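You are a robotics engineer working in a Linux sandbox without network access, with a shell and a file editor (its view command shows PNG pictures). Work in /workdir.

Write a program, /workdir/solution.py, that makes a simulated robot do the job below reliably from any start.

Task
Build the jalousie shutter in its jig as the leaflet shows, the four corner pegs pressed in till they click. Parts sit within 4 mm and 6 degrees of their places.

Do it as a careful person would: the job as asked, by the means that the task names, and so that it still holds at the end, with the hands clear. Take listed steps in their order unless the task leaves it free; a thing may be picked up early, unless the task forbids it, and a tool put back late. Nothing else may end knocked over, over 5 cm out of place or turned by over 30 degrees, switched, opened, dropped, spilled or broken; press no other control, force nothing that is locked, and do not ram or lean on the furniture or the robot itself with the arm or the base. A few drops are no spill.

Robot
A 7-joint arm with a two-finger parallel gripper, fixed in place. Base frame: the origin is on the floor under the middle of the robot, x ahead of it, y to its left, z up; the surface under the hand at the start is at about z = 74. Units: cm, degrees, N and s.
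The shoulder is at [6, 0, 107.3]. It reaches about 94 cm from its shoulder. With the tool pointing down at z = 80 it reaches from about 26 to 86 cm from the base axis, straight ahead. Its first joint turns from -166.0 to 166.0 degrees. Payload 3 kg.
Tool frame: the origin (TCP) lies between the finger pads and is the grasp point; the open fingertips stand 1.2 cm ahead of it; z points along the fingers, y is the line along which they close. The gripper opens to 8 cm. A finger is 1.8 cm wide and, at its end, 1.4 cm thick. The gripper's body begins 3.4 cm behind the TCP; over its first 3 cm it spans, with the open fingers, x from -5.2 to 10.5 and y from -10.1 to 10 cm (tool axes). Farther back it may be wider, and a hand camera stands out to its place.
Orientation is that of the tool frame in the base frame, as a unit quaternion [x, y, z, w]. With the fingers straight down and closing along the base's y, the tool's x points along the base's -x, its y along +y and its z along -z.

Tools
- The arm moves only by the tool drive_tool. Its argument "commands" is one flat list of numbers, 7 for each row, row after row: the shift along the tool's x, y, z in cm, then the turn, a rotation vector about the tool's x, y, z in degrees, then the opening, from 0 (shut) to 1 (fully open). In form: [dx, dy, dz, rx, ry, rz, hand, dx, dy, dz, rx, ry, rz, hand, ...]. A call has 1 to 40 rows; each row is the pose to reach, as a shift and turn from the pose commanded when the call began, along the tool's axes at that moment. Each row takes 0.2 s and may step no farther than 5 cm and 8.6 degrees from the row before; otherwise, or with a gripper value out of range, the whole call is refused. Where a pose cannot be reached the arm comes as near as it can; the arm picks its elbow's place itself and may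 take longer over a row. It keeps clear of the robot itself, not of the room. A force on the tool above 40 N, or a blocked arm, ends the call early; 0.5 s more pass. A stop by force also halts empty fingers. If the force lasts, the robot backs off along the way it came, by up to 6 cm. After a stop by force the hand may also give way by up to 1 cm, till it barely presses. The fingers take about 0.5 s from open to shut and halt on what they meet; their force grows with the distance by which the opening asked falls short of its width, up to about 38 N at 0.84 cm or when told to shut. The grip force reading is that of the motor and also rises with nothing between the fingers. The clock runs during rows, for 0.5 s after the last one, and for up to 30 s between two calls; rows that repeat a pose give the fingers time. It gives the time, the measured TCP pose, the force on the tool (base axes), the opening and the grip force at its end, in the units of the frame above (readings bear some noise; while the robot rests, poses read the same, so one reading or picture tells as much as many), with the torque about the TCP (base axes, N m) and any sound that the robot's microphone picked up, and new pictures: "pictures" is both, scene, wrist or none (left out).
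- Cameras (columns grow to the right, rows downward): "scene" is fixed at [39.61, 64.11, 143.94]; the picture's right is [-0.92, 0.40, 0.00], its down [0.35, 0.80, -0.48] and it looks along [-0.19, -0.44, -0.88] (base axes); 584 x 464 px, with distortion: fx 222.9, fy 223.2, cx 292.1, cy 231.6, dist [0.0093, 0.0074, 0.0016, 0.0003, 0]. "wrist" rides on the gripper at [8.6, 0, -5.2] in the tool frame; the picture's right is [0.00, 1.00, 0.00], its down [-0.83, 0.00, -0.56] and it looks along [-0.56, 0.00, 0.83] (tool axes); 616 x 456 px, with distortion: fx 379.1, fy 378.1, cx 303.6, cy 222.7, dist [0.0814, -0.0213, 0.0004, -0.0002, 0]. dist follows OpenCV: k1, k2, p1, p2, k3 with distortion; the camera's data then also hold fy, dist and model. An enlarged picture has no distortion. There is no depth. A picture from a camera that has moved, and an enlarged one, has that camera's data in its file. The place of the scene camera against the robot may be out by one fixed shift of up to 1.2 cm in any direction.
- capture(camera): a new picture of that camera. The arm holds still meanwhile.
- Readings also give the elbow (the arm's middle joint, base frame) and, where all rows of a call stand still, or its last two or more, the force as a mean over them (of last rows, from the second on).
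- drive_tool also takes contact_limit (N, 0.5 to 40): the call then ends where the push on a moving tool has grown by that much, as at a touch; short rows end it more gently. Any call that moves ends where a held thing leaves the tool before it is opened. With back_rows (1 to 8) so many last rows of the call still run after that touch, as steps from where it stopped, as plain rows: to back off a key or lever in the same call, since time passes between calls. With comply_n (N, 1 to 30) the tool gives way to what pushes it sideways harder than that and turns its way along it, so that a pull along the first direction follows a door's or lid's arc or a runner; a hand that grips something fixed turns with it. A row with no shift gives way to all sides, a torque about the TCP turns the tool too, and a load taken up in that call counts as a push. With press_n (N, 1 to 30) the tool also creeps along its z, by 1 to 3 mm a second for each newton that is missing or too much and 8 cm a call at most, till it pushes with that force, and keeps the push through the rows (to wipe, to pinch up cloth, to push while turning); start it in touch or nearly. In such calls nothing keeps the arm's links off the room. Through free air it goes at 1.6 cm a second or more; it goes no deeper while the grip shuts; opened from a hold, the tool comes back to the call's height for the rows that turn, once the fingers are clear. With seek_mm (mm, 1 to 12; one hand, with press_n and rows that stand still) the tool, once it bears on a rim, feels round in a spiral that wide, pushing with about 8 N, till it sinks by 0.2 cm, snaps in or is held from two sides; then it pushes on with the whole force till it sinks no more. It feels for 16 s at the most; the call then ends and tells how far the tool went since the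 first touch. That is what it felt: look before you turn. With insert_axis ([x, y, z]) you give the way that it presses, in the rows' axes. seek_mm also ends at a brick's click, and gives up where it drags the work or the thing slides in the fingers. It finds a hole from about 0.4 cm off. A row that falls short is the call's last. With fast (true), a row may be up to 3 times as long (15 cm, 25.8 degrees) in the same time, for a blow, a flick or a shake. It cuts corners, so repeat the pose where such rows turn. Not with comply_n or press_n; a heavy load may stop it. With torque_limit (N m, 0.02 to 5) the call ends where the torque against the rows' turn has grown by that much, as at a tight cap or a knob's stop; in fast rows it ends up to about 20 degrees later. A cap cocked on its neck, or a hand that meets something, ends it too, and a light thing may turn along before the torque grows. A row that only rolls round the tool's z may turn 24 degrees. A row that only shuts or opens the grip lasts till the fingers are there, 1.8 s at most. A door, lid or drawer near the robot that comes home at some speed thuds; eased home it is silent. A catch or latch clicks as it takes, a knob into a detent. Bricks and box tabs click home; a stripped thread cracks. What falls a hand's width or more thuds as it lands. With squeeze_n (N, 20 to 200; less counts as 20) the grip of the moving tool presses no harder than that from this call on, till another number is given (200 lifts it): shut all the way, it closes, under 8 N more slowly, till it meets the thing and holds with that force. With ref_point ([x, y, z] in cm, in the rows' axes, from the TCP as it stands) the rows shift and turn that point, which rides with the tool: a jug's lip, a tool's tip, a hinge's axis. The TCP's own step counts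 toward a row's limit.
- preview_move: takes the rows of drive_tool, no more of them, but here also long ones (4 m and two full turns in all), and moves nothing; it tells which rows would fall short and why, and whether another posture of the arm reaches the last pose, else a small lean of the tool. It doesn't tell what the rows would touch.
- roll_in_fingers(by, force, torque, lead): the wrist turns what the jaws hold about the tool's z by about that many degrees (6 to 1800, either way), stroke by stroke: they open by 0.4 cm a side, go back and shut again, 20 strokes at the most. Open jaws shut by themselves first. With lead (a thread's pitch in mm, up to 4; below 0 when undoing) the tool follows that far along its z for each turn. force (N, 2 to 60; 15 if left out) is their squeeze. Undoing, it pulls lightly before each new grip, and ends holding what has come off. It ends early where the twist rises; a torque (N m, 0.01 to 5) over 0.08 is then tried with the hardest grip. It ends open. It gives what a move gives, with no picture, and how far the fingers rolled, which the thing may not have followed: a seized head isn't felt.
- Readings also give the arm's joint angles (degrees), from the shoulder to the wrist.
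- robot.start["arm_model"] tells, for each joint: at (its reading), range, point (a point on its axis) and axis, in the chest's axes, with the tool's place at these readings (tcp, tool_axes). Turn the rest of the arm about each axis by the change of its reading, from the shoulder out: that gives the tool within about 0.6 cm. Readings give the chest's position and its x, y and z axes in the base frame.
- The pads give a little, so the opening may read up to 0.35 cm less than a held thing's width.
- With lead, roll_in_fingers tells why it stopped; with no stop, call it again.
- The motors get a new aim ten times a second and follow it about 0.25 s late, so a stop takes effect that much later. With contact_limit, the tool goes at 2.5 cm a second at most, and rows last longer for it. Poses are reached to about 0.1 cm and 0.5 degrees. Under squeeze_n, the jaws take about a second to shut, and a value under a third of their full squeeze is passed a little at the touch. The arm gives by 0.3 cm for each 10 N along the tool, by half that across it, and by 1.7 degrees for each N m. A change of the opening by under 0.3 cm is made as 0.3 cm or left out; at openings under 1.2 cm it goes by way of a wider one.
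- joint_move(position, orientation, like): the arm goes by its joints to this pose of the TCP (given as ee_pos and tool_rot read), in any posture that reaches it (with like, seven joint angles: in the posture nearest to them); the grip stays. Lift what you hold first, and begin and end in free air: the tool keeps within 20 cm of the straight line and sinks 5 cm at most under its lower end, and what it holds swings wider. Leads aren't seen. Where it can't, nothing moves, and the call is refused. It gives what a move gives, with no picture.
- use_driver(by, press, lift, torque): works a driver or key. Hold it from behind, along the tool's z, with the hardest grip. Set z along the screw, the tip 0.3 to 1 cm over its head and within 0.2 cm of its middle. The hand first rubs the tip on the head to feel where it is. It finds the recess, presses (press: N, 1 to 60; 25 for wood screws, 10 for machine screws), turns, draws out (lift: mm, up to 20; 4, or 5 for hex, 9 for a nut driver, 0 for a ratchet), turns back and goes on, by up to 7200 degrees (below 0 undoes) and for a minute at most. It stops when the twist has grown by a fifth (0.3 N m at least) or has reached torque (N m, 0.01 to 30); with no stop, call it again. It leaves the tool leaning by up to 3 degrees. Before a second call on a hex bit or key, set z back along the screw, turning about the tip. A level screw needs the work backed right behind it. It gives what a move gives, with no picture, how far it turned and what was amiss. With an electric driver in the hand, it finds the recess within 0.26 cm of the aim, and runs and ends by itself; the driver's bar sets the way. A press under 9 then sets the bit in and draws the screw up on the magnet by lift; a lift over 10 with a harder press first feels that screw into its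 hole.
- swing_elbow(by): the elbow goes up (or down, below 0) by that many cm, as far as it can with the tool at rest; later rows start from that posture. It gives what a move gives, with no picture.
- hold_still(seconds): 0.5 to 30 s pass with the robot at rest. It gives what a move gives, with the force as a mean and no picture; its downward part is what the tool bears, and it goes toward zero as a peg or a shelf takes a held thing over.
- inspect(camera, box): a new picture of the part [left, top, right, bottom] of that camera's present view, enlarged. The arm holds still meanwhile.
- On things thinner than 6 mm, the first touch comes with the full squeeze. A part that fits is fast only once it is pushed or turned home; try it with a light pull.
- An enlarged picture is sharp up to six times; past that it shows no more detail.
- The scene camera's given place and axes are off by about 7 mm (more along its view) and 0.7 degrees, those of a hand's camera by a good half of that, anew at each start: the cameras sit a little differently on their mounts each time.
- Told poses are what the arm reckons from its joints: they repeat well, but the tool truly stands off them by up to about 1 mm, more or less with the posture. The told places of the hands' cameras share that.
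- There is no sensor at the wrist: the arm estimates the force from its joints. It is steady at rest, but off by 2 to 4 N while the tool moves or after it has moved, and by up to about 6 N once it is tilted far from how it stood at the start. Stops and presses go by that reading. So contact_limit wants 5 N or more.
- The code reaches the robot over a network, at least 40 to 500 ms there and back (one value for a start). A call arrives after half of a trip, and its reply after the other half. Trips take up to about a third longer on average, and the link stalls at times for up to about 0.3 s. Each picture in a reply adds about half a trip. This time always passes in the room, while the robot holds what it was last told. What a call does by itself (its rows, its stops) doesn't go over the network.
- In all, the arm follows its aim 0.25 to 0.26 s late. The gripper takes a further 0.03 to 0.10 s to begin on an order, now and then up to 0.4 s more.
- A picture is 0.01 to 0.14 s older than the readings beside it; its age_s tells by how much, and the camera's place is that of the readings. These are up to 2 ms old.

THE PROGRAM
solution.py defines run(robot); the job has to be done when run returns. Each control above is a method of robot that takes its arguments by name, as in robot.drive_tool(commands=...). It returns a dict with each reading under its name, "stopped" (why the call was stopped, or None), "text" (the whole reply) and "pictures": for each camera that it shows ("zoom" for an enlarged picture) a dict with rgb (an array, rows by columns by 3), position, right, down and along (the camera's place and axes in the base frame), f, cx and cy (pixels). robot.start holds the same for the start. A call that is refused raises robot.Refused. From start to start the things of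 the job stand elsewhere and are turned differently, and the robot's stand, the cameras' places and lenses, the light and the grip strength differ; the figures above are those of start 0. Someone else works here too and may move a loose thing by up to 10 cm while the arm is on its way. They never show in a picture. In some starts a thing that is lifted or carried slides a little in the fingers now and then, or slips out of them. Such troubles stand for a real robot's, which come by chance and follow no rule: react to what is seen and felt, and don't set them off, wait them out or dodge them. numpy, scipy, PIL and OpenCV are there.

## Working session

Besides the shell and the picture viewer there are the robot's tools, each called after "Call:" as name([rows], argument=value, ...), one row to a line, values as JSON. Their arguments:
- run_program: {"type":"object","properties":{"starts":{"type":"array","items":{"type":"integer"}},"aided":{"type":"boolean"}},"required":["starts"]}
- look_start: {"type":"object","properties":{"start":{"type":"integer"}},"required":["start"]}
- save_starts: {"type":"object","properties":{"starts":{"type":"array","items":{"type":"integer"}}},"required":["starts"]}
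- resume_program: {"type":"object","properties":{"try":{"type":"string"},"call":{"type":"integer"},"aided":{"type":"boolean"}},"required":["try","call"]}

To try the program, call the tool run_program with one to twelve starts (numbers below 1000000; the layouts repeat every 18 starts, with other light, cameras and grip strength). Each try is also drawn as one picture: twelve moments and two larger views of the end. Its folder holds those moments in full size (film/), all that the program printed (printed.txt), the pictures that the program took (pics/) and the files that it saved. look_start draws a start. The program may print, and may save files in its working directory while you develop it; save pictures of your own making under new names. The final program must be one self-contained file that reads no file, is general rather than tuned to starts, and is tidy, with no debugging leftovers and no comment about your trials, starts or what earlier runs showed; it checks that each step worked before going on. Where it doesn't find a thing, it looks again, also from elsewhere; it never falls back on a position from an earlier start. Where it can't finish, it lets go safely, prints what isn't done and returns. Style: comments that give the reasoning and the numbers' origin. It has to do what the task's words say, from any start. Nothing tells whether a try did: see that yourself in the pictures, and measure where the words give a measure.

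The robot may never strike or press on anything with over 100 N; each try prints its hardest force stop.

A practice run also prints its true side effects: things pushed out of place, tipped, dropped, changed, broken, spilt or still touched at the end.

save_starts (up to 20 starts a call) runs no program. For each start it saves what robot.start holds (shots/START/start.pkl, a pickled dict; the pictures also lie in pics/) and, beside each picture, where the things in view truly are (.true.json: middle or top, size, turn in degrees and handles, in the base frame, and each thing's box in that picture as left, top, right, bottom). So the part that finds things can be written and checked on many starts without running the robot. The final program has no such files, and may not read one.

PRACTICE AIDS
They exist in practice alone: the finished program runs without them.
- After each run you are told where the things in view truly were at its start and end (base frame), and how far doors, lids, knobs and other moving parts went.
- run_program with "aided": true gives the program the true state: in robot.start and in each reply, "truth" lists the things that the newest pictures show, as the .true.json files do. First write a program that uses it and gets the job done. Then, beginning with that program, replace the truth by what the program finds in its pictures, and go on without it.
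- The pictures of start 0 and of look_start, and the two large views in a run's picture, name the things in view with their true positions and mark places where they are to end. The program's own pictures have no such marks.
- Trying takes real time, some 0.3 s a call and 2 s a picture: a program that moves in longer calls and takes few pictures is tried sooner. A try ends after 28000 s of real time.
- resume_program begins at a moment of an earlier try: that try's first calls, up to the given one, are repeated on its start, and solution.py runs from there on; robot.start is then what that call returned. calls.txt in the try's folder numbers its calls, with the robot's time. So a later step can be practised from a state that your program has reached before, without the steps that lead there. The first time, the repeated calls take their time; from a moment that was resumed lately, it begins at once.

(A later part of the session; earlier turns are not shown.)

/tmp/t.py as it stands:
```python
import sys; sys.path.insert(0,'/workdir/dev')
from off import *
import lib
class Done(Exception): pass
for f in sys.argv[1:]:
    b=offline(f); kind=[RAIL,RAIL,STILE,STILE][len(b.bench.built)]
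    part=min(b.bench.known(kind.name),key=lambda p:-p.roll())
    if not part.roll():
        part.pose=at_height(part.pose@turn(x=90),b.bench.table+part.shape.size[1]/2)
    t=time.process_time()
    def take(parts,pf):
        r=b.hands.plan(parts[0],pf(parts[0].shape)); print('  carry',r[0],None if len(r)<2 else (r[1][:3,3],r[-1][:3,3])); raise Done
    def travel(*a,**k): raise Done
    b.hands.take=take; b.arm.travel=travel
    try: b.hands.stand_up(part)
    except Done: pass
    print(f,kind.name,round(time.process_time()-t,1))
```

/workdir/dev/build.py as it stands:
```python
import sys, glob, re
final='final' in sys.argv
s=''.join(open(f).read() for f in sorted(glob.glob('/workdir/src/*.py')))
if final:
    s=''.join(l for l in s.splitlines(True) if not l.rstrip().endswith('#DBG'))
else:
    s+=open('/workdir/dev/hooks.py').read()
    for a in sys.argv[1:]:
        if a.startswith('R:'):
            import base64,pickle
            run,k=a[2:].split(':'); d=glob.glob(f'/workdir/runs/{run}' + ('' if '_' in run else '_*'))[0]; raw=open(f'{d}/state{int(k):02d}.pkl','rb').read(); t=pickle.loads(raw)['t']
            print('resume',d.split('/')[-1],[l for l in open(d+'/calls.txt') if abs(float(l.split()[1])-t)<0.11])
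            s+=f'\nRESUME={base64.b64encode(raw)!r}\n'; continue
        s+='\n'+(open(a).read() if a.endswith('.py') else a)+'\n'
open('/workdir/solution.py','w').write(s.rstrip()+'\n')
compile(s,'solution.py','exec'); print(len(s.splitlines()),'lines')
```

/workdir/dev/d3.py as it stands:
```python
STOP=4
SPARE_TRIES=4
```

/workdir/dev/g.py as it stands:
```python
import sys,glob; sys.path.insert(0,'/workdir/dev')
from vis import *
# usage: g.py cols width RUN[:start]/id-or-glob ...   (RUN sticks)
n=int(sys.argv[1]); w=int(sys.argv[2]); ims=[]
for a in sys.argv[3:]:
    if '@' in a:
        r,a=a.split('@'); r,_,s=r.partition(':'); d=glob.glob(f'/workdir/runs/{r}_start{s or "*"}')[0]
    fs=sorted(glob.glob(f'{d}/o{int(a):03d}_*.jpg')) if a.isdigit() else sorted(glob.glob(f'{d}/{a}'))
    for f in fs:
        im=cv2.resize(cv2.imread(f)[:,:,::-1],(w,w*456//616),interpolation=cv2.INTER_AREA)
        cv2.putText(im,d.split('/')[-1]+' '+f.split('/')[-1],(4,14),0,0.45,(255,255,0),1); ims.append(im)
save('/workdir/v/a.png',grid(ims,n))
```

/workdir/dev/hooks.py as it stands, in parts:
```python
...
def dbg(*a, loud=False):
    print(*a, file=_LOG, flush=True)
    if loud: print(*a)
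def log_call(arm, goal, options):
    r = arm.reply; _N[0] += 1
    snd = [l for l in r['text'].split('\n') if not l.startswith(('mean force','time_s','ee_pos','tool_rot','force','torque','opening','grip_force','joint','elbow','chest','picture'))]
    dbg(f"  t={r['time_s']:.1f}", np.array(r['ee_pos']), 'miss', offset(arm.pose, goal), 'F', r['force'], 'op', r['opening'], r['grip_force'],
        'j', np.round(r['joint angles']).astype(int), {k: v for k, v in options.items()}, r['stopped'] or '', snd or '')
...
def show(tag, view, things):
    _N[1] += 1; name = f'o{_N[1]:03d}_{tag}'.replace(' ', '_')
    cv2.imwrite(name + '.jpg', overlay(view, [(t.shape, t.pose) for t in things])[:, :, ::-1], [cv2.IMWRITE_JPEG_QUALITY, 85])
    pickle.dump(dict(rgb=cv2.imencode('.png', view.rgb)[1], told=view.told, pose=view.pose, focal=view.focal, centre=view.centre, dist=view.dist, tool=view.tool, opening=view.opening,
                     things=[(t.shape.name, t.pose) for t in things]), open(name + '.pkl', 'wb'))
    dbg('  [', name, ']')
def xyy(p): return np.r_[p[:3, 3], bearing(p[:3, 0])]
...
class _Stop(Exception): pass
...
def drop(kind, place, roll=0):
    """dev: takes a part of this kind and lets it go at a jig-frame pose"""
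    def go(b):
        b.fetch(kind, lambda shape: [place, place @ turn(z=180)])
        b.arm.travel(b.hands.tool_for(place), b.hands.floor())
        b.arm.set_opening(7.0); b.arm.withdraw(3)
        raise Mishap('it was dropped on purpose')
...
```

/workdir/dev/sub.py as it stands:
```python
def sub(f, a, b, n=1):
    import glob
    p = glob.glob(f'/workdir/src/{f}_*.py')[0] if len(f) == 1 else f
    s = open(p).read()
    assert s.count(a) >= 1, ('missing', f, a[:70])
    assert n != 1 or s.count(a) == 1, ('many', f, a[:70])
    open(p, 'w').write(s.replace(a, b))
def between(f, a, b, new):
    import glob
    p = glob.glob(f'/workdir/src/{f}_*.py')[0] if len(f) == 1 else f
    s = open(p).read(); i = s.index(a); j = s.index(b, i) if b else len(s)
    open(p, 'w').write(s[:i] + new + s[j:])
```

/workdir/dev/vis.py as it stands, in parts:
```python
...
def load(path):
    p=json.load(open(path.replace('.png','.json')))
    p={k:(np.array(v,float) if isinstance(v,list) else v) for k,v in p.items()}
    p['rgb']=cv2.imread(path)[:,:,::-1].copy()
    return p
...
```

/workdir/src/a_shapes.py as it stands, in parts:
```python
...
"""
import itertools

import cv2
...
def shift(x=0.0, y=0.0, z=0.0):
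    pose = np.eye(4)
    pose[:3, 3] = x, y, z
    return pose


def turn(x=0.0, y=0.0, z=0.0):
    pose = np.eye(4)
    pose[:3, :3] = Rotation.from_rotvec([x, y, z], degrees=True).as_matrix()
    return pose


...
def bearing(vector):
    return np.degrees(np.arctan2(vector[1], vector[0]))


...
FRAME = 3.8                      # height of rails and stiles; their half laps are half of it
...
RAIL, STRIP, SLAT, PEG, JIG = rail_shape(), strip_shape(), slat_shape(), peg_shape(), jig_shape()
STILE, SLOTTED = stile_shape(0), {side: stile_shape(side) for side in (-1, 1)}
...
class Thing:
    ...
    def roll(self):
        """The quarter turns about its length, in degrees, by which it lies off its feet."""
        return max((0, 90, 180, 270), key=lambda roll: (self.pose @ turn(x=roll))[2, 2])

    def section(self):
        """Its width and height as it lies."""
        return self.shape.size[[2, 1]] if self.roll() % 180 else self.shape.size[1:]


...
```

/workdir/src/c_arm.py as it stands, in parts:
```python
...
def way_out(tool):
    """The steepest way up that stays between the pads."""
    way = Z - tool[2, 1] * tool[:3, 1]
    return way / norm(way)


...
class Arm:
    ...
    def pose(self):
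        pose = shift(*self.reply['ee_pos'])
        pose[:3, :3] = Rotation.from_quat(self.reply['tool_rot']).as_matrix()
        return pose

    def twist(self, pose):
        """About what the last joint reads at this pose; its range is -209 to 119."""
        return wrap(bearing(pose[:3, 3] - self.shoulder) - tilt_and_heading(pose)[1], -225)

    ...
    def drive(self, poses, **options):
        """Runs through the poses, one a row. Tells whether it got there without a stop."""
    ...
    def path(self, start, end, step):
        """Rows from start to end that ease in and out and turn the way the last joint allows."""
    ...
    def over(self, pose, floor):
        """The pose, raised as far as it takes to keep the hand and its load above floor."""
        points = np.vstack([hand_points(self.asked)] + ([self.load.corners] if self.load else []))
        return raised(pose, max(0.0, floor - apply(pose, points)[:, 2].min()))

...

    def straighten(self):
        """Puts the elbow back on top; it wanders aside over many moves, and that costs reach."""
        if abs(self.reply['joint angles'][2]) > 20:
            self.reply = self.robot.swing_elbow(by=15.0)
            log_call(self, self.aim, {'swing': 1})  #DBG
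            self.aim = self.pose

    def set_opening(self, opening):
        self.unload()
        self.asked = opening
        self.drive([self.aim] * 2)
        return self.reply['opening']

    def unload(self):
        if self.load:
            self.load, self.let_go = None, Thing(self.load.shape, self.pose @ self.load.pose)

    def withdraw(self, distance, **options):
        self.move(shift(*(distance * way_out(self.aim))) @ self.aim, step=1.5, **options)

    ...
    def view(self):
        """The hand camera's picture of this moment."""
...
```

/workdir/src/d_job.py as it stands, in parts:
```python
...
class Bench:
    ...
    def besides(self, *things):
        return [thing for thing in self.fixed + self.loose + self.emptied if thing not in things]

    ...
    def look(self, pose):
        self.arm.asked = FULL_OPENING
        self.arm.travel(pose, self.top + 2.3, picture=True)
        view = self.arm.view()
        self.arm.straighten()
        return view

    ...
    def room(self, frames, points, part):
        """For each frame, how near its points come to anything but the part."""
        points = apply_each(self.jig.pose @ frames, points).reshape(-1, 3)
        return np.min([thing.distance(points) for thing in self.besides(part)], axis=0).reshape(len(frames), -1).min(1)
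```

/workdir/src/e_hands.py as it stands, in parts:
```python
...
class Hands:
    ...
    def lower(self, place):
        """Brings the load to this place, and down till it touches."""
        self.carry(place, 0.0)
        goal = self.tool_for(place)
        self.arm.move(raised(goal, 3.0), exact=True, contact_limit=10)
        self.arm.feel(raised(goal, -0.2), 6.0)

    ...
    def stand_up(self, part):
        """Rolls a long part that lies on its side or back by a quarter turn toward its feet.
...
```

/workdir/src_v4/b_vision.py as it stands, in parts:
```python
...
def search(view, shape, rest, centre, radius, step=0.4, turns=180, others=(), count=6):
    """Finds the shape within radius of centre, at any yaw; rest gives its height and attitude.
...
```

```bash
cd /workdir && printf 'STOP=3\nSPARE_TRIES=2\n' > dev/d3.py && python3 dev/build.py R:035_start7:8 dev/d3.py
```

```text
resume 035_start7 ['138 365.9 s swing_elbow\n']
1894 lines
```

Call:
resume_program(try="035_start7", call=138)

```text
start 7: the program ran to its end; ended at 486 s after 80 calls; force stops 0; side effects: none; picture: runs/037_start7/film.png
truly, at the start (base frame, cm): short blue rail middle [48.9, 22.9, 75.9], turned 43.0 degrees; slotted blue stile middle [24.6, 69.3, 75.9], turned 40.0 degrees; dark blue cover strip middle [14.3, 79.1, 74.5], turned 45.0 degrees; short blue rail middle [60.9, 24.8, 75.9], turned 50.0 degrees; slotted blue stile middle [15.7, 73.1, 75.9], turned 47.0 degrees; dark blue cover strip middle [8.5, 82.0, 74.5], turned 47.0 degrees; white slat middle [64.8, 44.6, 76.7], turned -58.0 degrees; white slat middle [66.0, 42.6, 76.7], turned -58.0 degrees; white slat middle [67.3, 40.5, 76.7], turned -58.0 degrees; white slat middle [68.6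, 38.5, 76.7], turned -58.0 degrees; white slat middle [69.9, 36.5, 76.7], turned -58.0 degrees; white slat middle [71.1, 34.4, 76.7], turned -58.0 degrees; white slat middle [72.4, 32.4, 76.7], turned -58.0 degrees; white slat middle [73.7, 30.4, 76.7], turned -58.0 degrees; white slat middle [75.0, 28.3, 76.7], turned -58.0 degrees; corner peg middle [21.3, 49.3, 77.3], turned -33.0 degrees
truly, at the end (base frame, cm): short blue rail middle [30.1, 66.0, 76.8], turned -45.0 degrees; slotted blue stile middle [46.1, 29.1, 75.4], turned 136.0 degrees; dark blue cover strip middle [14.3, 79.1, 74.5], turned 45.0 degrees; short blue rail middle [51.7, 44.3, 76.8], turned 135.0 degrees; slotted blue stile middle [15.7, 73.1, 75.9], turned 47.0 degrees; dark blue cover strip middle [8.5, 82.0, 74.5], turned 47.0 degrees; white slat middle [64.8, 44.6, 76.7], turned -58.0 degrees; white slat middle [66.0, 42.6, 76.7], turned -58.0 degrees; white slat middle [67.3, 40.5, 76.7], turned -58.0 degrees; white slat middle [68.6, 38.5, 76.7], turned -58.0 degrees; white slat middle [69.9, 36.5, 76.7], turned -58.0 degrees; white slat middle [71.1, 34.4, 76.7], turned -58.0 degrees; white slat middle [72.4, 32.4, 76.7], turned -58.0 degrees; white slat middle [73.7, 30.4, 76.7], turned -58.0 degrees; white slat middle [75.0, 28.3, 76.7], turned -58.0 degrees; corner peg middle [21.3, 49.3, 77.3], turned -33.0 degrees
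stand up stile 270 60.0 [ 21.89 -16.68  -0.88  90.64] [0.  0.  1.2] 4.320646446384153
Looking again, as the stile had fallen over and had to be turned.
MISHAP t 389.5 pic 8 at [  21.91  -12.97    5.69 -179.35]
hunt stile 0.9 [ 22.04 -17.63   0.46  90.08   0.61   0.44]
stand up stile 270 60.0 [ 22.02 -15.73  -0.94  90.67] [0.  0.  1.2] 4.320646446384153
Looking again, as the stile had fallen over and had to be turned.
MISHAP t 436.3 pic 21 at [ 21.92 -11.96   5.61   0.25]
hunt stile 0.88 [ 22.06 -16.36   0.38  90.32   0.99   0.76]
stand up stile 270 60.0 [ 22.02 -14.45  -1.01  91.11] [0.  0.  1.2] 4.320646446384153
Looking again, as the stile had fallen over and had to be turned.
MISHAP t 484.5 pic 34 at [ 21.98 -10.9    5.18   0.78]
Giving up, as the tries for the stiles are used up.
Not done: 2 stile(s) not fitted; 9 slat(s) not fitted; 2 cover strip(s) not fitted; 4 peg(s) not fitted; the arm did not get to where it was sent.
end 486.1 10
```

```bash
cd /workdir && sed -n 1,32p runs/037_start7/log.txt | cut -c1-260; tail -8 runs/037_start7/log.txt | cut -c1-400;  python3 dev/g.py 3 560 '037@o00[1-9]*.jpg'
```

```text
=== step 2 stile 365.9 state 0
stand up stile 270 60.0 [ 21.89 -16.68  -0.88  90.64] [0.  0.  1.2] 4.320646446384153
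  t=371.0 [43.22 26.41 79.85] miss [-0.02 -0.05  0.   -0.12 -0.23  0.02] F [0.1, -0.9, -1.4] op 5.26 0.0 j [ 50  22  -5 137 120   2 -30] {}  
  t=373.4 [43.19 26.45 76.82] miss [-0.07 -0.04 -0.03 -0.12 -0.23  0.02] F [1.1, -0.1, -0.5] op 5.26 0.1 j [ 54  28 -10 134 128   6 -37] {'contact_limit': 6.0}  
  t=374.6 [43.21 26.44 76.91] miss [-0.03 -0.07  0.06 -0.08 -0.16  0.01] F [1.6, -0.1, 2.1] op 4.13 29.2 j [ 54  27 -10 134 128   6 -37] {}  
  [ o001_roll ]
  t=379.0 [45.53 28.62 77.79] miss [ 0.09  0.09 -0.09  0.37  0.1  -0.18] F [1.1, 0.1, 0.3] op 3.87 29.1 j [ 71  46 -36 108  20  73  68] {}  
  [ o002_roll ]
  t=380.2 [45.55 28.67 77.77] miss [ 0.05  0.26  0.32  0.2   0.09 -0.13] F [0.2, -1.2, 1.7] op 3.87 29.6 j [ 71  46 -36 108  20  73  68] {'contact_limit': 6.0} stopped in row 2: the force on the tool changed by as much as was asked; the commanded pose now lies
  t=381.3 [45.56 28.67 77.77] miss [ 0.06  0.26  0.32  0.1   0.13 -0.14] F [1.3, -1.1, 2.0] op 3.87 28.5 j [ 71  46 -36 108  20  73  68] {'contact_limit': 6.0} stopped in row 3: the force on the tool changed by as much as was asked; the commanded pose now lies
  [ o003_roll ]
  t=382.4 [45.64 28.83 77.66] miss [ 0.03  0.02 -0.01 -0.12  0.18 -0.14] F [0.0, -1.7, 2.2] op 4.78 0.7 j [ 71  46 -36 107  20  74  68] {}  
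  [ o004_roll ]
  t=383.5 [45.73 28.95 77.81] miss [ 0.01  0.01  0.02 -0.12  0.18 -0.14] F [0.3, -1.4, 1.8] op 5.19 0.5 j [ 71  46 -36 106  20  74  68] {}  
  [ o005_roll ]
  t=384.6 [45.94 29.04 78.02] miss [ 0.09 -0.02  0.07  0.36  0.13 -0.08] F [-0.1, -0.1, 0.9] op 5.79 0.2 j [ 71  46 -36 106  20  74  68] {}  
  [ o006_roll ]
  t=385.9 [45.97 29.16 78.29] miss [ 0.03  0.08  0.04 -0.12  0.18 -0.14] F [0.5, -0.3, 0.2] op 6.59 0.0 j [ 71  46 -36 106  19  75  68] {}  
  [ o007_roll ]
  t=387.0 [46.12 29.34 78.5 ] miss [ 0.01  0.04  0.04 -0.12  0.18 -0.14] F [-0.5, -0.8, 1.1] op 7.29 0.1 j [ 71  46 -36 105  19  75  68] {}  
  [ o008_roll ]
  t=388.1 [46.11 29.33 78.49] miss [ 0.05  0.03  0.01 -0.02  0.16 -0.09] F [-0.4, -0.5, 1.0] op 7.29 0.1 j [ 71  46 -36 105  19  75  68] {}  
  t=389.5 [47.42 30.61 80.83] miss [ 0.08 -0.   -0.02 -0.01  0.11 -0.06] F [-0.2, -0.3, 1.3] op 7.29 0.0 j [ 70  46 -36 101  18  79  69] {}  
MISHAP t 389.5 pic 8 at [  21.91  -12.97    5.69 -179.35]
  t=394.2 [ 43.75  26.65 110.23] miss [-0.1   0.19 -0.02  0.18  0.07  0.07] F [-0.1, -1.1, 0.2] op 8.0 0.0 j [ 69   0 -33 112  -4  93  -8] {'pictures': 'wrist'}  
  t=395.2 [ 43.75  26.66 110.22] miss [ 0.02  0.02 -0.   -0.04  0.05 -0.05] F [-0.4, -1.0, 0.3] op 8.0 0.1 j [ 69   0 -33 112  -4  93  -8] {'swing': 1}  ['out of reach, approached as far as the arm can: row 1']
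track block [-0.03 -0.03  0.01  0.    0.    0.03] 0.91
search stile [(0.69, [15.4, 6.2, 0.9, 90.0]), (0.52, [15.4, 7.4, 0.9, 89.0])]
  [ o009_survey ]
  t=399.1 [ 44.21  28.17 104.23] miss [ 0.   -0.05 -0.06  0.    0.01  0.04] F [1.6, 0.4, 0.8] op 8.0 0.0 j [ 64   0 -34 122  17  78  37] {'pictures': 'wrist'}  
  t=400.1 [ 44.21  28.17 104.24] miss [ 0.04  0.02  0.02  0.06  0.15 -0.04] F [1.4, 0.4, 0.8] op 8.0 0.0 j [ 64   0 -34 122  17  78  37] {'swing': 1}  ['out of reach, approached as far as the arm can: row 1']
  [ o010_survey ]
  [ o033_roll ]
  t=482.3 [47.79 30.94 78.33] miss [0.05 0.04 0.06 0.01 0.01 0.07] F [0.3, -1.2, 1.3] op 7.31 0.0 j [ 164  -82 -107   94  -64  106  -60] {}  
  [ o034_roll ]
  t=483.4 [47.8  30.93 78.33] miss [0.03 0.02 0.03 0.02 0.06 0.02] F [0.2, -1.2, 1.3] op 7.31 0.1 j [ 164  -82 -107   94  -64  106  -60] {}  
  t=484.5 [48.93 32.03 80.32] miss [-0.05  0.05 -0.44  0.18  0.44 -0.16] F [-0.3, -0.6, -1.0] op 7.31 0.1 j [164 -96 -92  90 -77 121 -57] {}  ['out of reach, approached as far as the arm can: row 3 (row 3: joint 1 at its end (1 is at the shoulder); short by 0.5 cm and 0.0 degrees)']
MISHAP t 484.5 pic 34 at [ 21.98 -10.9    5.18   0.78]
  t=486.1 [48.74 32.36 87.29] miss [-21.63   0.33 -17.84   9.73  -9.83  88.26] F [-0.9, -1.5, 0.7] op 8.0 0.1 j [164 -84 -94  91 -65 119 -55] {'pictures': 'wrist'}  ['out of reach, approached as far as the arm can: row 5 (row 5: joint 1 at its end (1 is at the shoulder); short by 0.8 cm and 2.0 degrees)']
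end 486.1 10
```

View /workdir/v/a.png

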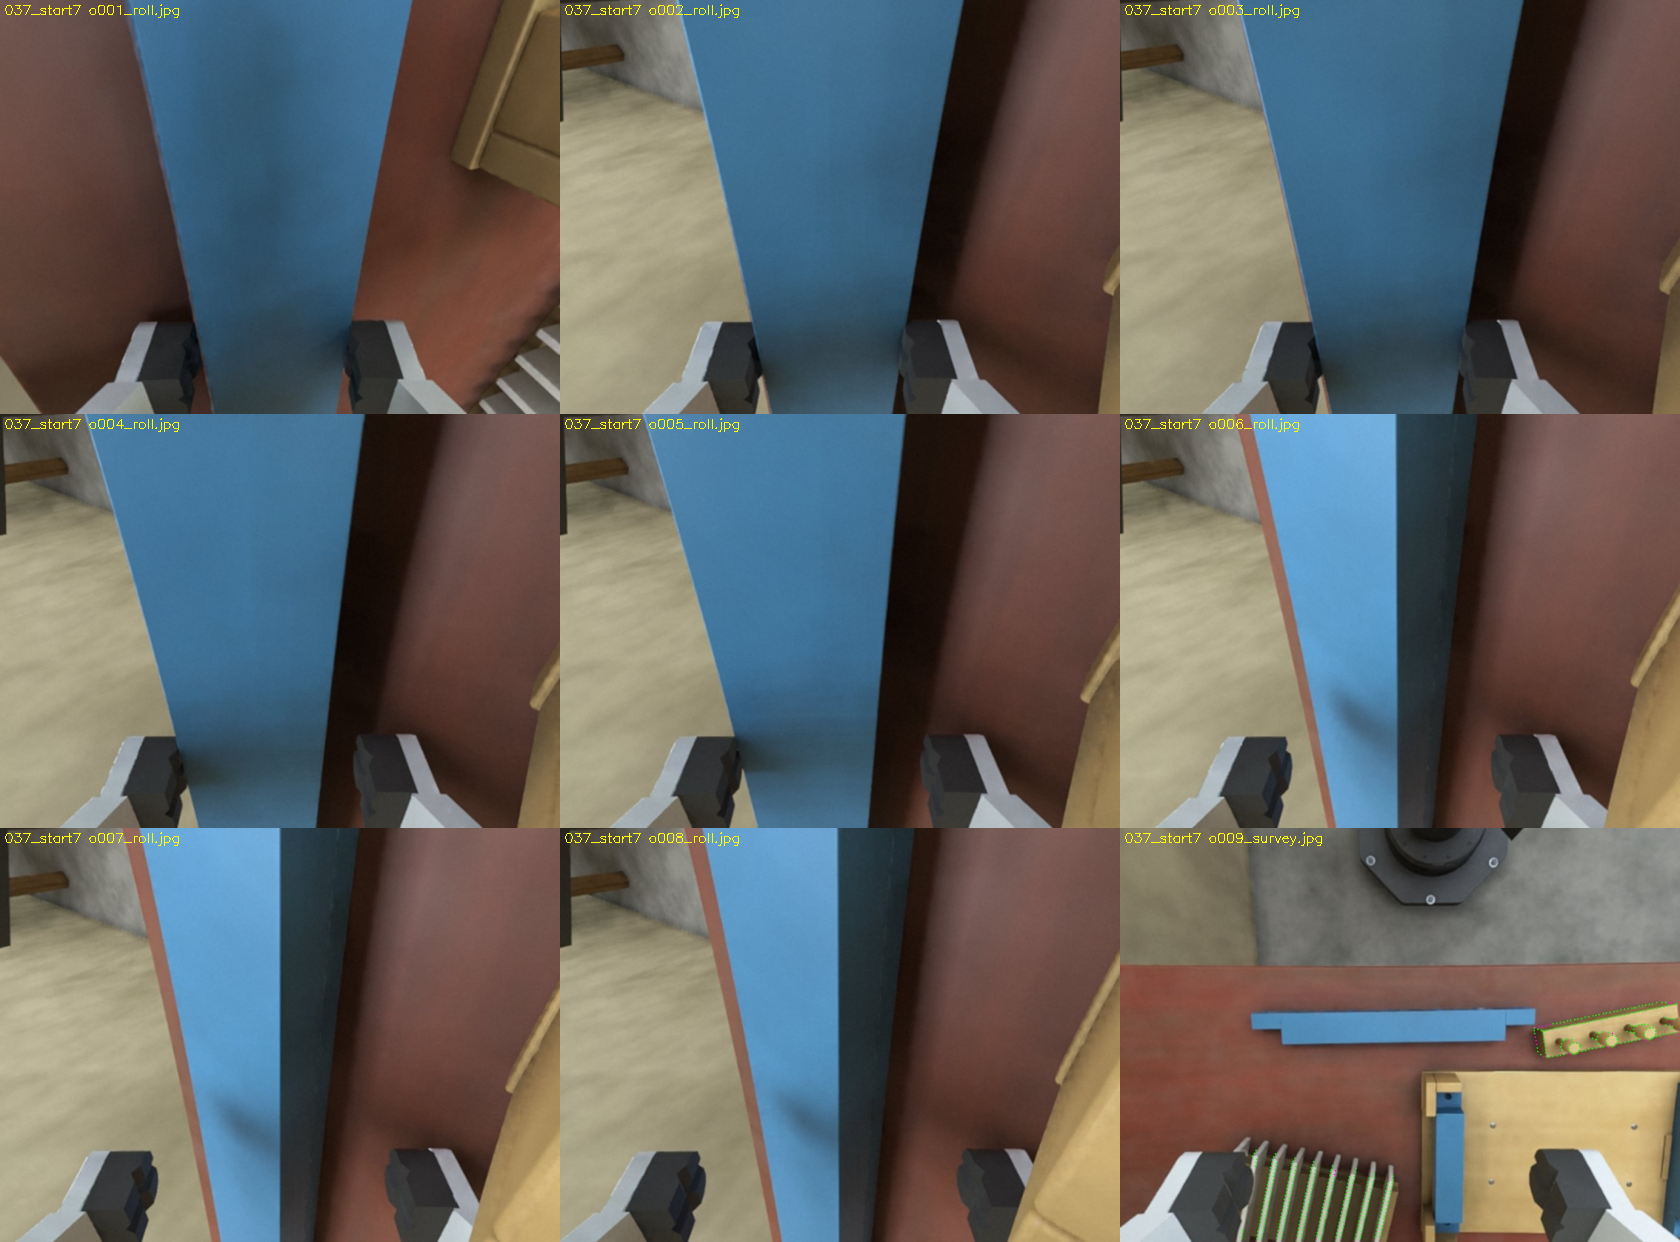

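```bash
cd /workdir && cat > /tmp/e.py <<'E'
import sys; sys.path.insert(0,'/workdir/dev')
from sub import *
between('e','    def stand_up(self, part):',None,'''    def stand_up(self, part):
        """Rolls a long part that lies on its side or back by a quarter turn toward its feet.

        It is set on its edge, tilted past its balance, and let go. Over the table the hand is too wide
        to tilt so far, so this is done across the top of a rail or stile. A site is a frame under
        that edge, with x the way that the part rolls; the hand leans that way too.
        """
        arm, bench, jig = self.arm, self.bench, self.bench.jig.pose
        (width, height), length = part.section(), part.shape.size[0]
        if part.shape.name == 'stile' and part.roll() != 180:
            # At 21 degrees to the jig its body fits between the rails, and it rolls on its laps' inner edges.
            edge, sites = 0.0, [turn(z=yaw) @ shift(-1.2, 0, FRAME) for yaw in (-69, -111)]
        else:
            edge, sites = width / 2, [inv(jig) @ thing.pose @ turn(z=yaw) @ shift(x, 0, FRAME / 2)
                                      for thing in bench.besides(part) if thing.shape.name in ('rail', 'stile') and thing.pose[2, 2] > 0.999
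                                      for yaw in (0, 180) for x in np.arange(5, thing.shape.size[0] - 7, 3) - thing.shape.size[0] / 2]
        outline = np.array(list(itertools.product(np.linspace(-1, height + 1, 5), np.linspace(-0.5, 0.5, 25) * length, [0.6])))
        tilt = max(30.0, np.degrees(np.arctan2(edge, height / 2)) + 9)
        places = [site @ turn(y=tilt) @ shift(-edge, 0, height / 2) @ turn(z=yaw) @ turn(x=-part.roll())
                  for site in sites if site[1, 0] < 0.4 and bench.room(site[None], outline, part)[0] > 0.45 for yaw in (90, -90)]
        # Of a part on its side, the top has to trail, and so rises as it rolls.
        places = [place for place in places if place[2, 2] > 0 or part.roll() == 180 or part.shape is STRIP]
        place = self.take([part], lambda shape: places)
        dbg('stand up', part.shape.name, part.roll(), round(tilt), len(places), xyy(place), loud=True)  #DBG
        self.lower(place)
        show('roll', arm.view(), [])  #DBG
        arm.unload()
        # The part sinks with the lower finger, which draws away from under it.
        start, ahead = arm.aim, way_out(arm.aim) * (1, 1, 0) / np.sin(np.radians(tilt))
        for share in np.linspace(0.2, 1, 5):
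            arm.asked = width + 4 * share
            arm.drive([shift(*(share * ahead)) @ start] * 2)
            show('roll', arm.view(), [])  #DBG
        arm.withdraw(5.0)
''')
between('d','    def sites(self, length):','    def room(self, frames','')
E
python3 /tmp/e.py
sed -n 205,215p src/d_job.py
timeout 500 python3 /tmp/t.py runs/036_start7/state01.pkl runs/036_start7/state00.pkl runs/021_start*/state0[0-3].pkl runs/023_start*/state0[01].pkl 2>&1 | cut -c1-200; grep -n "t=4[5-8]" runs/037_start7/log.txt | cut -c1-40,100-200 | head -30
```

```text
        on_table = (apply(self.jig.pose, 0.8 * ends + 0.2 * middle[:, None])[..., :2] @ self.area[:, :2].T + self.area[:, 2] < 0).all((1, 2))
        # The leaflet stands behind the jig, from y = 14 on.
        return np.where(middle[:, 2] < -PLATE / 2, on_table, on_plate) & (ends[..., 1].max(1) < 12.5)

    def room(self, frames, points, part):
        """For each frame, how near its points come to anything but the part."""
        points = apply_each(self.jig.pose @ frames, points).reshape(-1, 3)
        return np.min([thing.distance(points) for thing in self.besides(part)], axis=0).reshape(len(frames), -1).min(1)


  carry 0.6117684413376907 (array([ 0. ,  0.6, -0. ]), array([0.18, 0.47, 5.01]))
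runs/036_start7/state01.pkl stile 0.1
  carry 2.270364084905475 (array([ 0. ,  0.6, -0. ]), array([0.18, 0.47, 5.01]))
runs/036_start7/state00.pkl stile 0.1
  carry 3.531760647683373 (array([-4.5,  0.9, -0. ]), array([ 34.17, -19.14,   5.31]))
runs/021_start1/state00.pkl rail 0.2
  carry 3.608851423390244 (array([-4.5,  0.9, -0. ]), array([-29.14, -14.38,   5.32]))
runs/021_start1/state01.pkl rail 0.2
  carry 1.531057536788568 (array([ 0. ,  0.6, -0. ]), array([0.18, 0.47, 5.01]))
runs/021_start1/state02.pkl stile 0.1
  carry 6.528230045508088 (array([ 0. ,  1.3, -0. ]), array([0.18, 0.47, 5.01]))
runs/021_start1/state03.pkl stile 0.3
  carry 3.3951810057794094 (array([-4.5,  0.9, -0. ]), array([ 34.7 , -18.78,   5.29]))
runs/021_start3/state00.pkl rail 0.2
  carry 3.7774693777349526 (array([4.5, 0.9, 0. ]), array([ 40.85, -13.11,   5.34]))
runs/021_start3/state01.pkl rail 0.2
  carry 3.8464774192315594 (array([-4.5,  0.9, -0. ]), array([-30.3 ,  -8.46,   5.31]))
runs/021_start3/state02.pkl rail 0.2
  carry 3.5050687382013432 (array([-4.5,  0.9, -0. ]), array([-30.3 ,  -8.46,   5.31]))
runs/021_start3/state03.pkl rail 0.2
  carry 10.95961116229238 (array([-3.5 ,  1.66, -0.  ]), array([-30.03, -10.12,   5.33]))
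runs/021_start4/state00.pkl rail 1.1
  carry 4.210703277449276 (array([-4.5,  0.9, -0. ]), array([-15.39,  -1.48,   6.32]))
runs/021_start4/state01.pkl rail 0.2
  carry 1.5723382144003681 (array([ 0. ,  0.6, -0. ]), array([0.18, 0.47, 5.01]))
runs/021_start4/state02.pkl stile 0.1
  carry 6.543582385514402 (array([ 0. ,  1.3, -0. ]), array([0.18, 0.47, 5.01]))
runs/021_start4/state03.pkl stile 0.3
  carry 8.547098256282212 (array([-3.5 ,  0.96, -0.  ]), array([-28.94,  -9.83,   5.38]))
runs/021_start5/state00.pkl rail 1.0
  carry 4.257431302523518 (array([-4.5,  0.9, -0. ]), array([-15.38,  -1.44,   6.32]))
runs/021_start5/state01.pkl rail 0.2
  carry 16.718061863205577 (array([-9. ,  1.3, -0. ]), array([0.18, 0.47, 5.01]))
runs/021_start5/state02.pkl stile 0.6
  carry 6.527967339255476 (array([ 0. ,  1.3, -0. ]), array([0.18, 0.47, 5.01]))
runs/021_start5/state03.pkl stile 0.2
  carry 3.534676899613956 (array([-4.5,  0.9, -0. ]), array([-28.53, -13.54,   5.36]))
runs/023_start10/state00.pkl rail 0.1
  carry 3.6599002535332916 (array([-4.5,  0.9, -0. ]), array([-28.53, -13.54,   5.36]))
runs/023_start10/state01.pkl rail 0.1
  carry 5.963643714822377 (array([-3.5 ,  0.96, -0.  ]), array([-22.75, -14.56,   5.3 ]))
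runs/023_start11/state00.pkl rail 0.3
  carry 3.9636437148223758 (array([-3.5 ,  0.96, -0.  ]), array([-22.75, -14.56,   5.3 ]))
runs/023_start11/state01.pkl rail 0.2
  carry 2.875162619681031 (array([-4.5,  0.9, -0. ]), array([ 33.27, -17.88,   5.27]))
runs/023_start6/state00.pkl rail 0.2
  carry 4.241214411883624 (array([-4.5,  0.9, -0. ]), array([-15.37,  -1.41,   6.32]))
runs/023_start6/state01.pkl rail 0.2
  carry 3.817199381903348 (array([4.5, 0.9, 0. ]), array([ 29.82, -17.36,   5.27]))
runs/023_start7/state00.pkl rail 0.2
  carry 5.861100087806481 (array([-4.5,  0.9, -0. ]), array([-30.31, -14.58,   5.35]))
runs/023_start7/state01.pkl rail 0.3
  carry 3.5019191279167137 (array([-4.5,  0.9, -0. ]), array([ 33.41, -19.6 ,   5.27]))
runs/023_start8/state00.pkl rail 0.2
  carry 3.825651147294468 (array([-3.5 ,  0.96, -0.  ]), array([-30.85, -13.5 ,   5.31]))
runs/023_start8/state01.pkl rail 0.2
  carry 3.6892813915303813 (array([-3.5 ,  0.96, -0.  ]), array([-29.71, -15.24,   5.32]))
runs/023_start9/state00.pkl rail 0.2
Traceback (most recent call last):
  File "/tmp/t.py", line 7, in <module>
    part=min(b.bench.known(kind.name),key=lambda p:-p.roll())
ValueError: min() iterable argument is empty
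73:  t=450.0 [42.22 33.63 98.61] miss [-8.0 0.1 j [134  28 -97 133  46  60  66] {'pictures': 'wrist'}  
74:  t=451.7 [42.23 33.6  98.56] miss [ 8.0 0.0 j [ 161    6 -121  136   20   48   84] {'swing': 1}  ['out of reach, approached as far as the
75:  t=456.4 [41.49 24.11 98.59] miss [ .0 0.0 j [ 145   23 -112  139   21   61  -30] {'pictures': 'wrist'}  
76:  t=457.7 [41.5  24.09 98.56] miss [ 8.0 0.0 j [ 163   14 -129  140   10   58  -21] {'swing': 1}  ['out of reach, approached as far as the
83:  t=466.2 [44.84 27.83 79.72] miss [ .3 0.0 j [ 155  -37 -134  138 -107   14  -20] {}  
84:  t=468.6 [44.9  27.82 76.7 ] miss [-.3 0.1 j [ 144  -52 -125  137 -114   26  -24] {'contact_limit': 6.0}  
85:  t=470.2 [44.86 27.8  76.88] miss [ 1 29.1 j [ 144  -52 -125  137 -114   26  -24] {}  
87:  t=474.4 [47.21 30.33 77.6 ] miss [  3.87 28.3 j [ 164  -78 -110   97  -61  102  -61] {}  
89:  t=475.6 [47.22 30.32 77.59] miss [ 3.87 27.6 j [ 164  -78 -110   97  -61  102  -61] {'contact_limit': 6.0} stopped in row 2: the force o
90:  t=476.7 [47.22 30.33 77.59] miss [ 3.87 27.8 j [ 164  -78 -110   97  -61  102  -61] {'contact_limit': 6.0} stopped in row 3: the force o
92:  t=477.8 [47.28 30.41 77.5 ] miss [ 4.8 0.2 j [ 164  -78 -110   97  -61  102  -61] {}  
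94:  t=478.9 [47.42 30.41 77.65] miss [-.21 0.0 j [ 164  -79 -109   96  -62  103  -61] {}  
96:  t=480.1 [47.51 30.61 77.88] miss [ 5.81 0.1 j [ 164  -80 -108   96  -63  104  -61] {}  
98:  t=481.2 [47.57 30.69 78.09] miss [ 6 0.0 j [ 164  -80 -108   96  -62  104  -61] {}  
100:  t=482.3 [47.79 30.94 78.33] miss [.0 j [ 164  -82 -107   94  -64  106  -60] {}  
102:  t=483.4 [47.8  30.93 78.33] miss [.1 j [ 164  -82 -107   94  -64  106  -60] {}  
103:  t=484.5 [48.93 32.03 80.32] miss [p 7.31 0.1 j [164 -96 -92  90 -77 121 -57] {}  ['out of reach, approached as far as the arm can: row 
105:  t=486.1 [48.74 32.36 87.29] miss [.7] op 8.0 0.1 j [164 -84 -94  91 -65 119 -55] {'pictures': 'wrist'}  ['out of reach, approached as f
```

```bash
cd /workdir && python3 - <<'E'
import re,glob,numpy as np
for f in sorted(glob.glob('runs/02[13]_*/log.txt'))+['runs/037_start7/log.txt']:
    J=[];sw=[]
    for l in open(f):
        m=re.search(r' j \[([^\]]*)\]',l)
        if m:
            J.append([int(x) for x in m.group(1).split()])
            if 'swing' in l: sw.append((J[-2][:3],J[-1][:3]))
    J=np.array(J); print(f[5:16],'min',J.min(0),'max',J.max(0),len(sw),sw[:4])
E
sed -n 40,76p runs/037_start7/log.txt | grep "t=" | sed -E 's/miss.* j / j /' | cut -c1-110; python3 - <<'E'
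import pickle,glob
d=pickle.load(open(glob.glob('/workdir/shots/*/start.pkl')[0],'rb')); print(d['arm_model'])
E
```

```text
021_start1/ min [   6   -9  -23   53  -38   16 -149] max [ 83  67  49 153  60 108  92] 6 [([41, -9, 24], [41, -9, 24]), ([31, 18, 30], [31, 18, 30]), ([18, 22, 45], [29, 18, 32]), ([62, 36, 28], [70, 33, 15])]
021_start3/ min [  -6   -8  -19   54  -36   16 -151] max [ 85  68  47 153  54 107 106] 8 [([34, 18, 26], [34, 18, 26]), ([22, 21, 41], [41, 17, 19]), ([36, 46, 21], [44, 44, 8]), ([28, 11, 41], [28, 11, 41])]
021_start4/ min [ -69  -13  -17   55  -54   16 -153] max [ 50  71  72 158  58 107  90] 11 [([-9, -13, 24], [-9, -13, 24]), ([-12, 14, 23], [-12, 14, 23]), ([-22, 15, 33], [-22, 15, 33]), ([-35, 18, 47], [-25, 15, 36])]
021_start5/ min [   4   -8  -22   50  -41   14 -147] max [ 86  68  48 154  58 107  58] 11 [([39, -8, 25], [39, -8, 25]), ([29, 19, 32], [29, 19, 32]), ([15, 23, 48], [25, 20, 37]), ([58, 36, 34], [64, 34, 24])]
023_start10 min [  10   -8  -28   54  -44   16 -146] max [ 85  66  51 154  65 108  91] 11 [([36, -8, 28], [36, -8, 28]), ([38, 17, 22], [38, 17, 22]), ([26, 19, 35], [26, 19, 35]), ([12, 24, 51], [20, 21, 41])]
023_start11 min [   3   -7  -13   54  -41   17 -150] max [ 87  69  46 153  49 107  91] 8 [([36, 18, 25], [36, 18, 25]), ([65, 35, 23], [65, 35, 23]), ([36, 46, 22], [44, 44, 9]), ([27, 12, 43], [27, 12, 43])]
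023_start6/ min [   4  -26  -34   53  -35   17 -151] max [ 92  67  40 153  69 107 103] 17 [([44, 38, -20], [44, 38, -20]), ([80, 4, -26], [80, 4, -26]), ([74, 46, -21], [74, 46, -21]), ([73, 56, -22], [67, 54, -10])]
023_start7/ min [  10   -8  -29   55  -36   17 -150] max [ 83  63  46 153  64 109  92] 7 [([32, 18, 28], [32, 18, 28]), ([61, 35, 28], [74, 33, 10]), ([26, 12, 43], [26, 12, 43]), ([46, 48, 25], [53, 46, 16])]
023_start8/ min [   8  -25  -24   54  -38   16 -148] max [ 82  65  50 153  61 108  92] 10 [([36, -9, 29], [36, -9, 29]), ([34, 18, 27], [34, 18, 27]), ([23, 20, 40], [41, 17, 20]), ([30, 18, 31], [30, 18, 31])]
023_start9/ min [  -2   -7  -25   55  -40   15 -154] max [ 83  68  52 152  63 109  93] 11 [([41, 41, 23], [41, 41, 23]), ([30, -7, 34], [30, -7, 34]), ([31, 20, 30], [31, 20, 30]), ([18, 24, 44], [25, 21, 36])]
037_start7/ min [  50  -96 -134   90 -114    2 -200] max [164  51  -5 141 128 121  91] 8 [([69, 0, -33], [69, 0, -33]), ([64, 0, -34], [64, 0, -34]), ([65, -5, -24], [65, -5, -24]), ([74, -13, -38], [74, -13, -38])]
  t=417.9 [43.94 26.98 79.79]  j [  65   24  -19  138  112    7 -198] {}  
  t=420.3 [43.93 26.94 76.76]  j [  73   31  -28  136  118   13 -200] {'contact_limit': 6.0}  
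  t=421.9 [43.9  26.91 76.93]  j [  73   30  -27  136  117   13 -199] {}  
  t=426.1 [46.35 29.39 77.65]  j [  75   51  -41  104   24   77 -116] {}  
  t=427.3 [46.36 29.38 77.65]  j [  75   50  -41  104   24   77 -116] {'contact_limit': 6.0} stopped in row 3:
  t=428.3 [46.37 29.39 77.65]  j [  75   50  -41  104   24   77 -116] {'contact_limit': 6.0} stopped in row 2:
  t=429.4 [46.42 29.48 77.58]  j [  75   51  -41  104   24   77 -116] {}  
  t=430.5 [46.47 29.57 77.69]  j [  74   51  -41  103   24   78 -115] {}  
  t=431.6 [46.56 29.7  77.91]  j [  74   51  -41  103   24   78 -115] {}  
  t=432.8 [46.83 29.86 78.18]  j [  74   50  -41  102   24   78 -115] {}  
  t=433.9 [46.9  29.97 78.38]  j [  74   50  -41  102   24   78 -115] {}  
  t=435.0 [46.89 29.97 78.38]  j [  74   50  -41  102   24   78 -115] {}  
  t=436.3 [48.14 31.31 80.75]  j [  73   50  -41   98   23   82 -114] {}  
  t=441.3 [ 44.51  27.51 110.18]  j [118  27 -92 109  17  97 -27] {'pictures': 'wrist'}  
  t=442.5 [ 44.58  27.4  110.17]  j [116  11 -84 109   5  94 -16] {'swing': 1}  ['out of reach, approached as 
  t=446.2 [ 44.91  28.72 104.28]  j [110  17 -86 118  30  85  24] {'pictures': 'wrist'}  
  t=447.2 [ 44.91  28.73 104.29]  j [109  12 -82 118  26  83  28] {'swing': 1}  ['out of reach, approached as 
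  t=450.0 [42.22 33.63 98.61]  j [134  28 -97 133  46  60  66] {'pictures': 'wrist'}  
  t=451.7 [42.23 33.6  98.56]  j [ 161    6 -121  136   20   48   84] {'swing': 1}  ['out of reach, approached
  t=456.4 [41.49 24.11 98.59]  j [ 145   23 -112  139   21   61  -30] {'pictures': 'wrist'}  
  t=457.7 [41.5  24.09 98.56]  j [ 163   14 -129  140   10   58  -21] {'swing': 1}  ['out of reach, approached
{'at': [52.11, 0.07, 0.62, 128.89, 0.0, 51.04, 52.71], 'range': [[-164.0, 164.0], [-99.0, 99.0], [-164.0, 164.0], [6.0, 174.0], [-164.0, 164.0], [-33.0, 179.0], [-209.0, 119.0]], 'point': [[6.0, 0.0, 0.0], [6.0, 0.0, 0.0], [6.02, 0.03, 31.6], [11.02, 6.6, 31.59], [32.24, 34.49, 13.86], [32.24, 34.49, 13.86], [37.57, 41.49, 3.16]], 'axis': [[0.0, 0.0, 1.0], [-0.7892, 0.6142, 0.0], [0.0008, 0.001, 1.0], [-0.7958, 0.6056, 0.0], [0.4709, 0.6188, -0.6287], [-0.7958, 0.6056, 0.0], [0.0001, 0.0, -1.0]], 'slides': [False, False, False, False, False, False, False], 'tcp': [37.57, 41.49, -6.84], 'tool_axes': [[-1.0, -0.0004, -0.0001], [-0.0004, 1.0, 0.0], [0.0001, 0.0, -1.0]]}
```

```bash
cd /workdir && cat > /tmp/e.py <<'E'
import sys; sys.path.insert(0,'/workdir/dev')
from sub import *
between('c','    def straighten(self):','    def set_opening','''    def straighten(self, floor):
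        """Puts the elbow back on top; it wanders aside over many moves, and that costs reach."""
        angles = self.reply['joint angles']
        # On such a move the tool may sink by 5.
        if abs(angles[2]) > 30 and np.array_equal(self.over(self.aim, floor + 5), self.aim):
            like = [bearing(self.aim[:3, 3] - self.shoulder), angles[1], 0, angles[3], 0, angles[5], self.twist(self.aim)]
            with contextlib.suppress(self.robot.Refused):
                self.reply = self.robot.joint_move(position=self.reply['ee_pos'], orientation=self.reply['tool_rot'], like=like)
                log_call(self, self.aim, {'swing': 1})  #DBG
                self.aim = self.pose

''')
sub('d','self.arm.straighten()','self.arm.straighten(self.top + 1)')
sub('a','import itertools\n','import contextlib\nimport itertools\n')
E
python3 /tmp/e.py; python3 dev/build.py R:035_start7:8 dev/d3.py
```

```text
resume 035_start7 ['138 365.9 s swing_elbow\n']
1872 lines
```

Call:
resume_program(try="035_start7", call=138)

```text
start 7: the program ran to its end; ended at 449 s after 36 calls; force stops 0; side effects: none; picture: runs/038_start7/film.png
truly, at the start (base frame, cm): short blue rail middle [48.9, 22.9, 75.9], turned 43.0 degrees; slotted blue stile middle [24.6, 69.3, 75.9], turned 40.0 degrees; dark blue cover strip middle [14.3, 79.1, 74.5], turned 45.0 degrees; short blue rail middle [60.9, 24.8, 75.9], turned 50.0 degrees; slotted blue stile middle [15.7, 73.1, 75.9], turned 47.0 degrees; dark blue cover strip middle [8.5, 82.0, 74.5], turned 47.0 degrees; white slat middle [64.8, 44.6, 76.7], turned -58.0 degrees; white slat middle [66.0, 42.6, 76.7], turned -58.0 degrees; white slat middle [67.3, 40.5, 76.7], turned -58.0 degrees; white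 slat middle [68.6, 38.5, 76.7], turned -58.0 degrees; white slat middle [69.9, 36.5, 76.7], turned -58.0 degrees; white slat middle [71.1, 34.4, 76.7], turned -58.0 degrees; white slat middle [72.4, 32.4, 76.7], turned -58.0 degrees; white slat middle [73.7, 30.4, 76.7], turned -58.0 degrees; white slat middle [75.0, 28.3, 76.7], turned -58.0 degrees; corner peg middle [21.3, 49.3, 77.3], turned -33.0 degrees
truly, at the end (base frame, cm): short blue rail middle [30.1, 66.0, 76.8], turned -45.0 degrees; slotted blue stile middle [35.0, 49.1, 76.8], turned -45.0 degrees; dark blue cover strip middle [14.3, 79.1, 74.5], turned 45.0 degrees; short blue rail middle [51.8, 44.4, 76.8], turned 135.0 degrees; slotted blue stile middle [15.7, 73.1, 75.9], turned 47.0 degrees; dark blue cover strip middle [8.5, 82.0, 74.5], turned 47.0 degrees; white slat middle [64.8, 44.6, 76.7], turned -58.0 degrees; white slat middle [66.0, 42.6, 76.7], turned -58.0 degrees; white slat middle [67.3, 40.5, 76.7], turned -58.0 degrees; white slat middle [68.6, 38.5, 76.7], turned -58.0 degrees; white slat middle [69.9, 36.5, 76.7], turned -58.0 degrees; white slat middle [71.1, 34.4, 76.7], turned -58.0 degrees; white slat middle [72.4, 32.4, 76.7], turned -58.0 degrees; white slat middle [73.7, 30.4, 76.7], turned -58.0 degrees; white slat middle [75.0, 28.3, 76.7], turned -58.0 degrees; corner peg middle [21.3, 49.3, 77.3], turned -33.0 degrees
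stand up stile 270 30 2 [  0.18   0.47   5.01 159.  ]
Looking again, as the stile had fallen over and had to be turned.
MISHAP t 401.1 pic 10 at [ -1.18  -3.04   9.73 -21.22]
hunt stile 0.96 [  0.02   0.21   3.74  -0.13  -1.06 159.21]
```

```bash
cd /workdir && cp -r src src_v5 && cat > dev/d4.py <<'E'
STOP=3; SPARE_TRIES=5
BEFORE={0:[drop(RAIL, shift(0,-3,8)@turn(x=75))],1:[drop(RAIL, shift(2,-3,8)@turn(z=20)@turn(x=75))],2:[drop(STILE, shift(0,-1,10)@turn(z=50)@turn(x=70))]}
E
python3 dev/build.py R:023_start7:0 dev/d4.py
```

```text
resume 023_start7 ['9 27.8 s swing_elbow\n']
1872 lines
```

Call:
resume_program(try="023_start7", call=9)

```text
start 7: the program ran to its end; ended at 326 s after 101 calls; force stops 0; side effects: none; picture: runs/039_start7/film.png
truly, at the start (base frame, cm): short blue rail middle [48.9, 22.9, 75.9], turned 43.0 degrees; slotted blue stile middle [24.6, 69.3, 75.9], turned 40.0 degrees; dark blue cover strip middle [14.3, 79.1, 74.5], turned 45.0 degrees; short blue rail middle [60.9, 24.8, 75.9], turned 50.0 degrees; slotted blue stile middle [15.7, 73.1, 75.9], turned 47.0 degrees; dark blue cover strip middle [8.5, 82.0, 74.5], turned 47.0 degrees; white slat middle [64.8, 44.6, 76.7], turned -58.0 degrees; white slat middle [66.0, 42.6, 76.7], turned -58.0 degrees; white slat middle [67.3, 40.5, 76.7], turned -58.0 degrees; white slat middle [68.6, 38.5, 76.7], turned -58.0 degrees; white slat middle [69.9, 36.5, 76.7], turned -58.0 degrees; white slat middle [71.1, 34.4, 76.7], turned -58.0 degrees; white slat middle [72.4, 32.4, 76.7], turned -58.0 degrees; white slat middle [73.7, 30.4, 76.7], turned -58.0 degrees; white slat middle [75.0, 28.3, 76.7], turned -58.0 degrees; corner peg middle [21.3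, 49.3, 77.3], turned -33.0 degrees
truly, at the end (base frame, cm): short blue rail middle [30.1, 66.0, 76.8], turned -45.0 degrees; slotted blue stile middle [34.9, 49.0, 76.8], turned -45.0 degrees; dark blue cover strip middle [14.3, 79.1, 74.5], turned 45.0 degrees; short blue rail middle [51.8, 44.3, 76.8], turned -45.0 degrees; slotted blue stile middle [15.7, 73.1, 75.9], turned 47.0 degrees; dark blue cover strip middle [8.5, 82.0, 74.5], turned 47.0 degrees; white slat middle [64.8, 44.6, 76.7], turned -58.0 degrees; white slat middle [66.0, 42.6, 76.7], turned -58.0 degrees; white slat middle [67.3, 40.5, 76.7], turned -58.0 degrees; white slat middle [68.6, 38.5, 76.7], turned -58.0 degrees; white slat middle [69.9, 36.5, 76.7], turned -58.0 degrees; white slat middle [71.1, 34.4, 76.7], turned -58.0 degrees; white slat middle [72.4, 32.4, 76.7], turned -58.0 degrees; white slat middle [73.7, 30.4, 76.7], turned -58.0 degrees; white slat middle [75.0, 28.3, 76.7], turned -58.0 degrees; corner peg middle [21.3, 49.3, 77.3], turned -33.0 degrees
plan rail 18.6 grasp [-5.5   0.    2.31] lean (array([ 0., -8.,  0.]), np.float64(-0.0)) [np.float64(3.4), 0.5]
Looking again, as the arm did not get to where it was sent.
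MISHAP t 52.1 pic 2 at [   3.79   -8.14   15.49 -158.07]
plan rail 27.6 grasp [-2.5  0.   2.2] lean (array([ 0., -0.,  0.]), np.float64(-0.0)) [np.float64(3.4), 0.5]
Looking again, as the arm did not get to where it was sent.
MISHAP t 143.5 pic 16 at [   2.6    -5.78   15.78 -156.67]
Looking again, as it was dropped on purpose.
MISHAP t 224.8 pic 30 at [   2.84   -3.47   11.48 -129.65]
hunt stile 0.84 [ -1.77   1.21   1.38  51.79 -90.52 -91.38]
stand up stile 270 30 2 [  0.18   0.47   5.01 159.  ]
Looking again, as the stile had fallen over and had to be turned.
MISHAP t 276.6 pic 45 at [ -1.17  -3.05   9.7  -21.01]
hunt stile 0.95 [  0.07   0.32   3.74  -0.16  -0.87 158.89]
```

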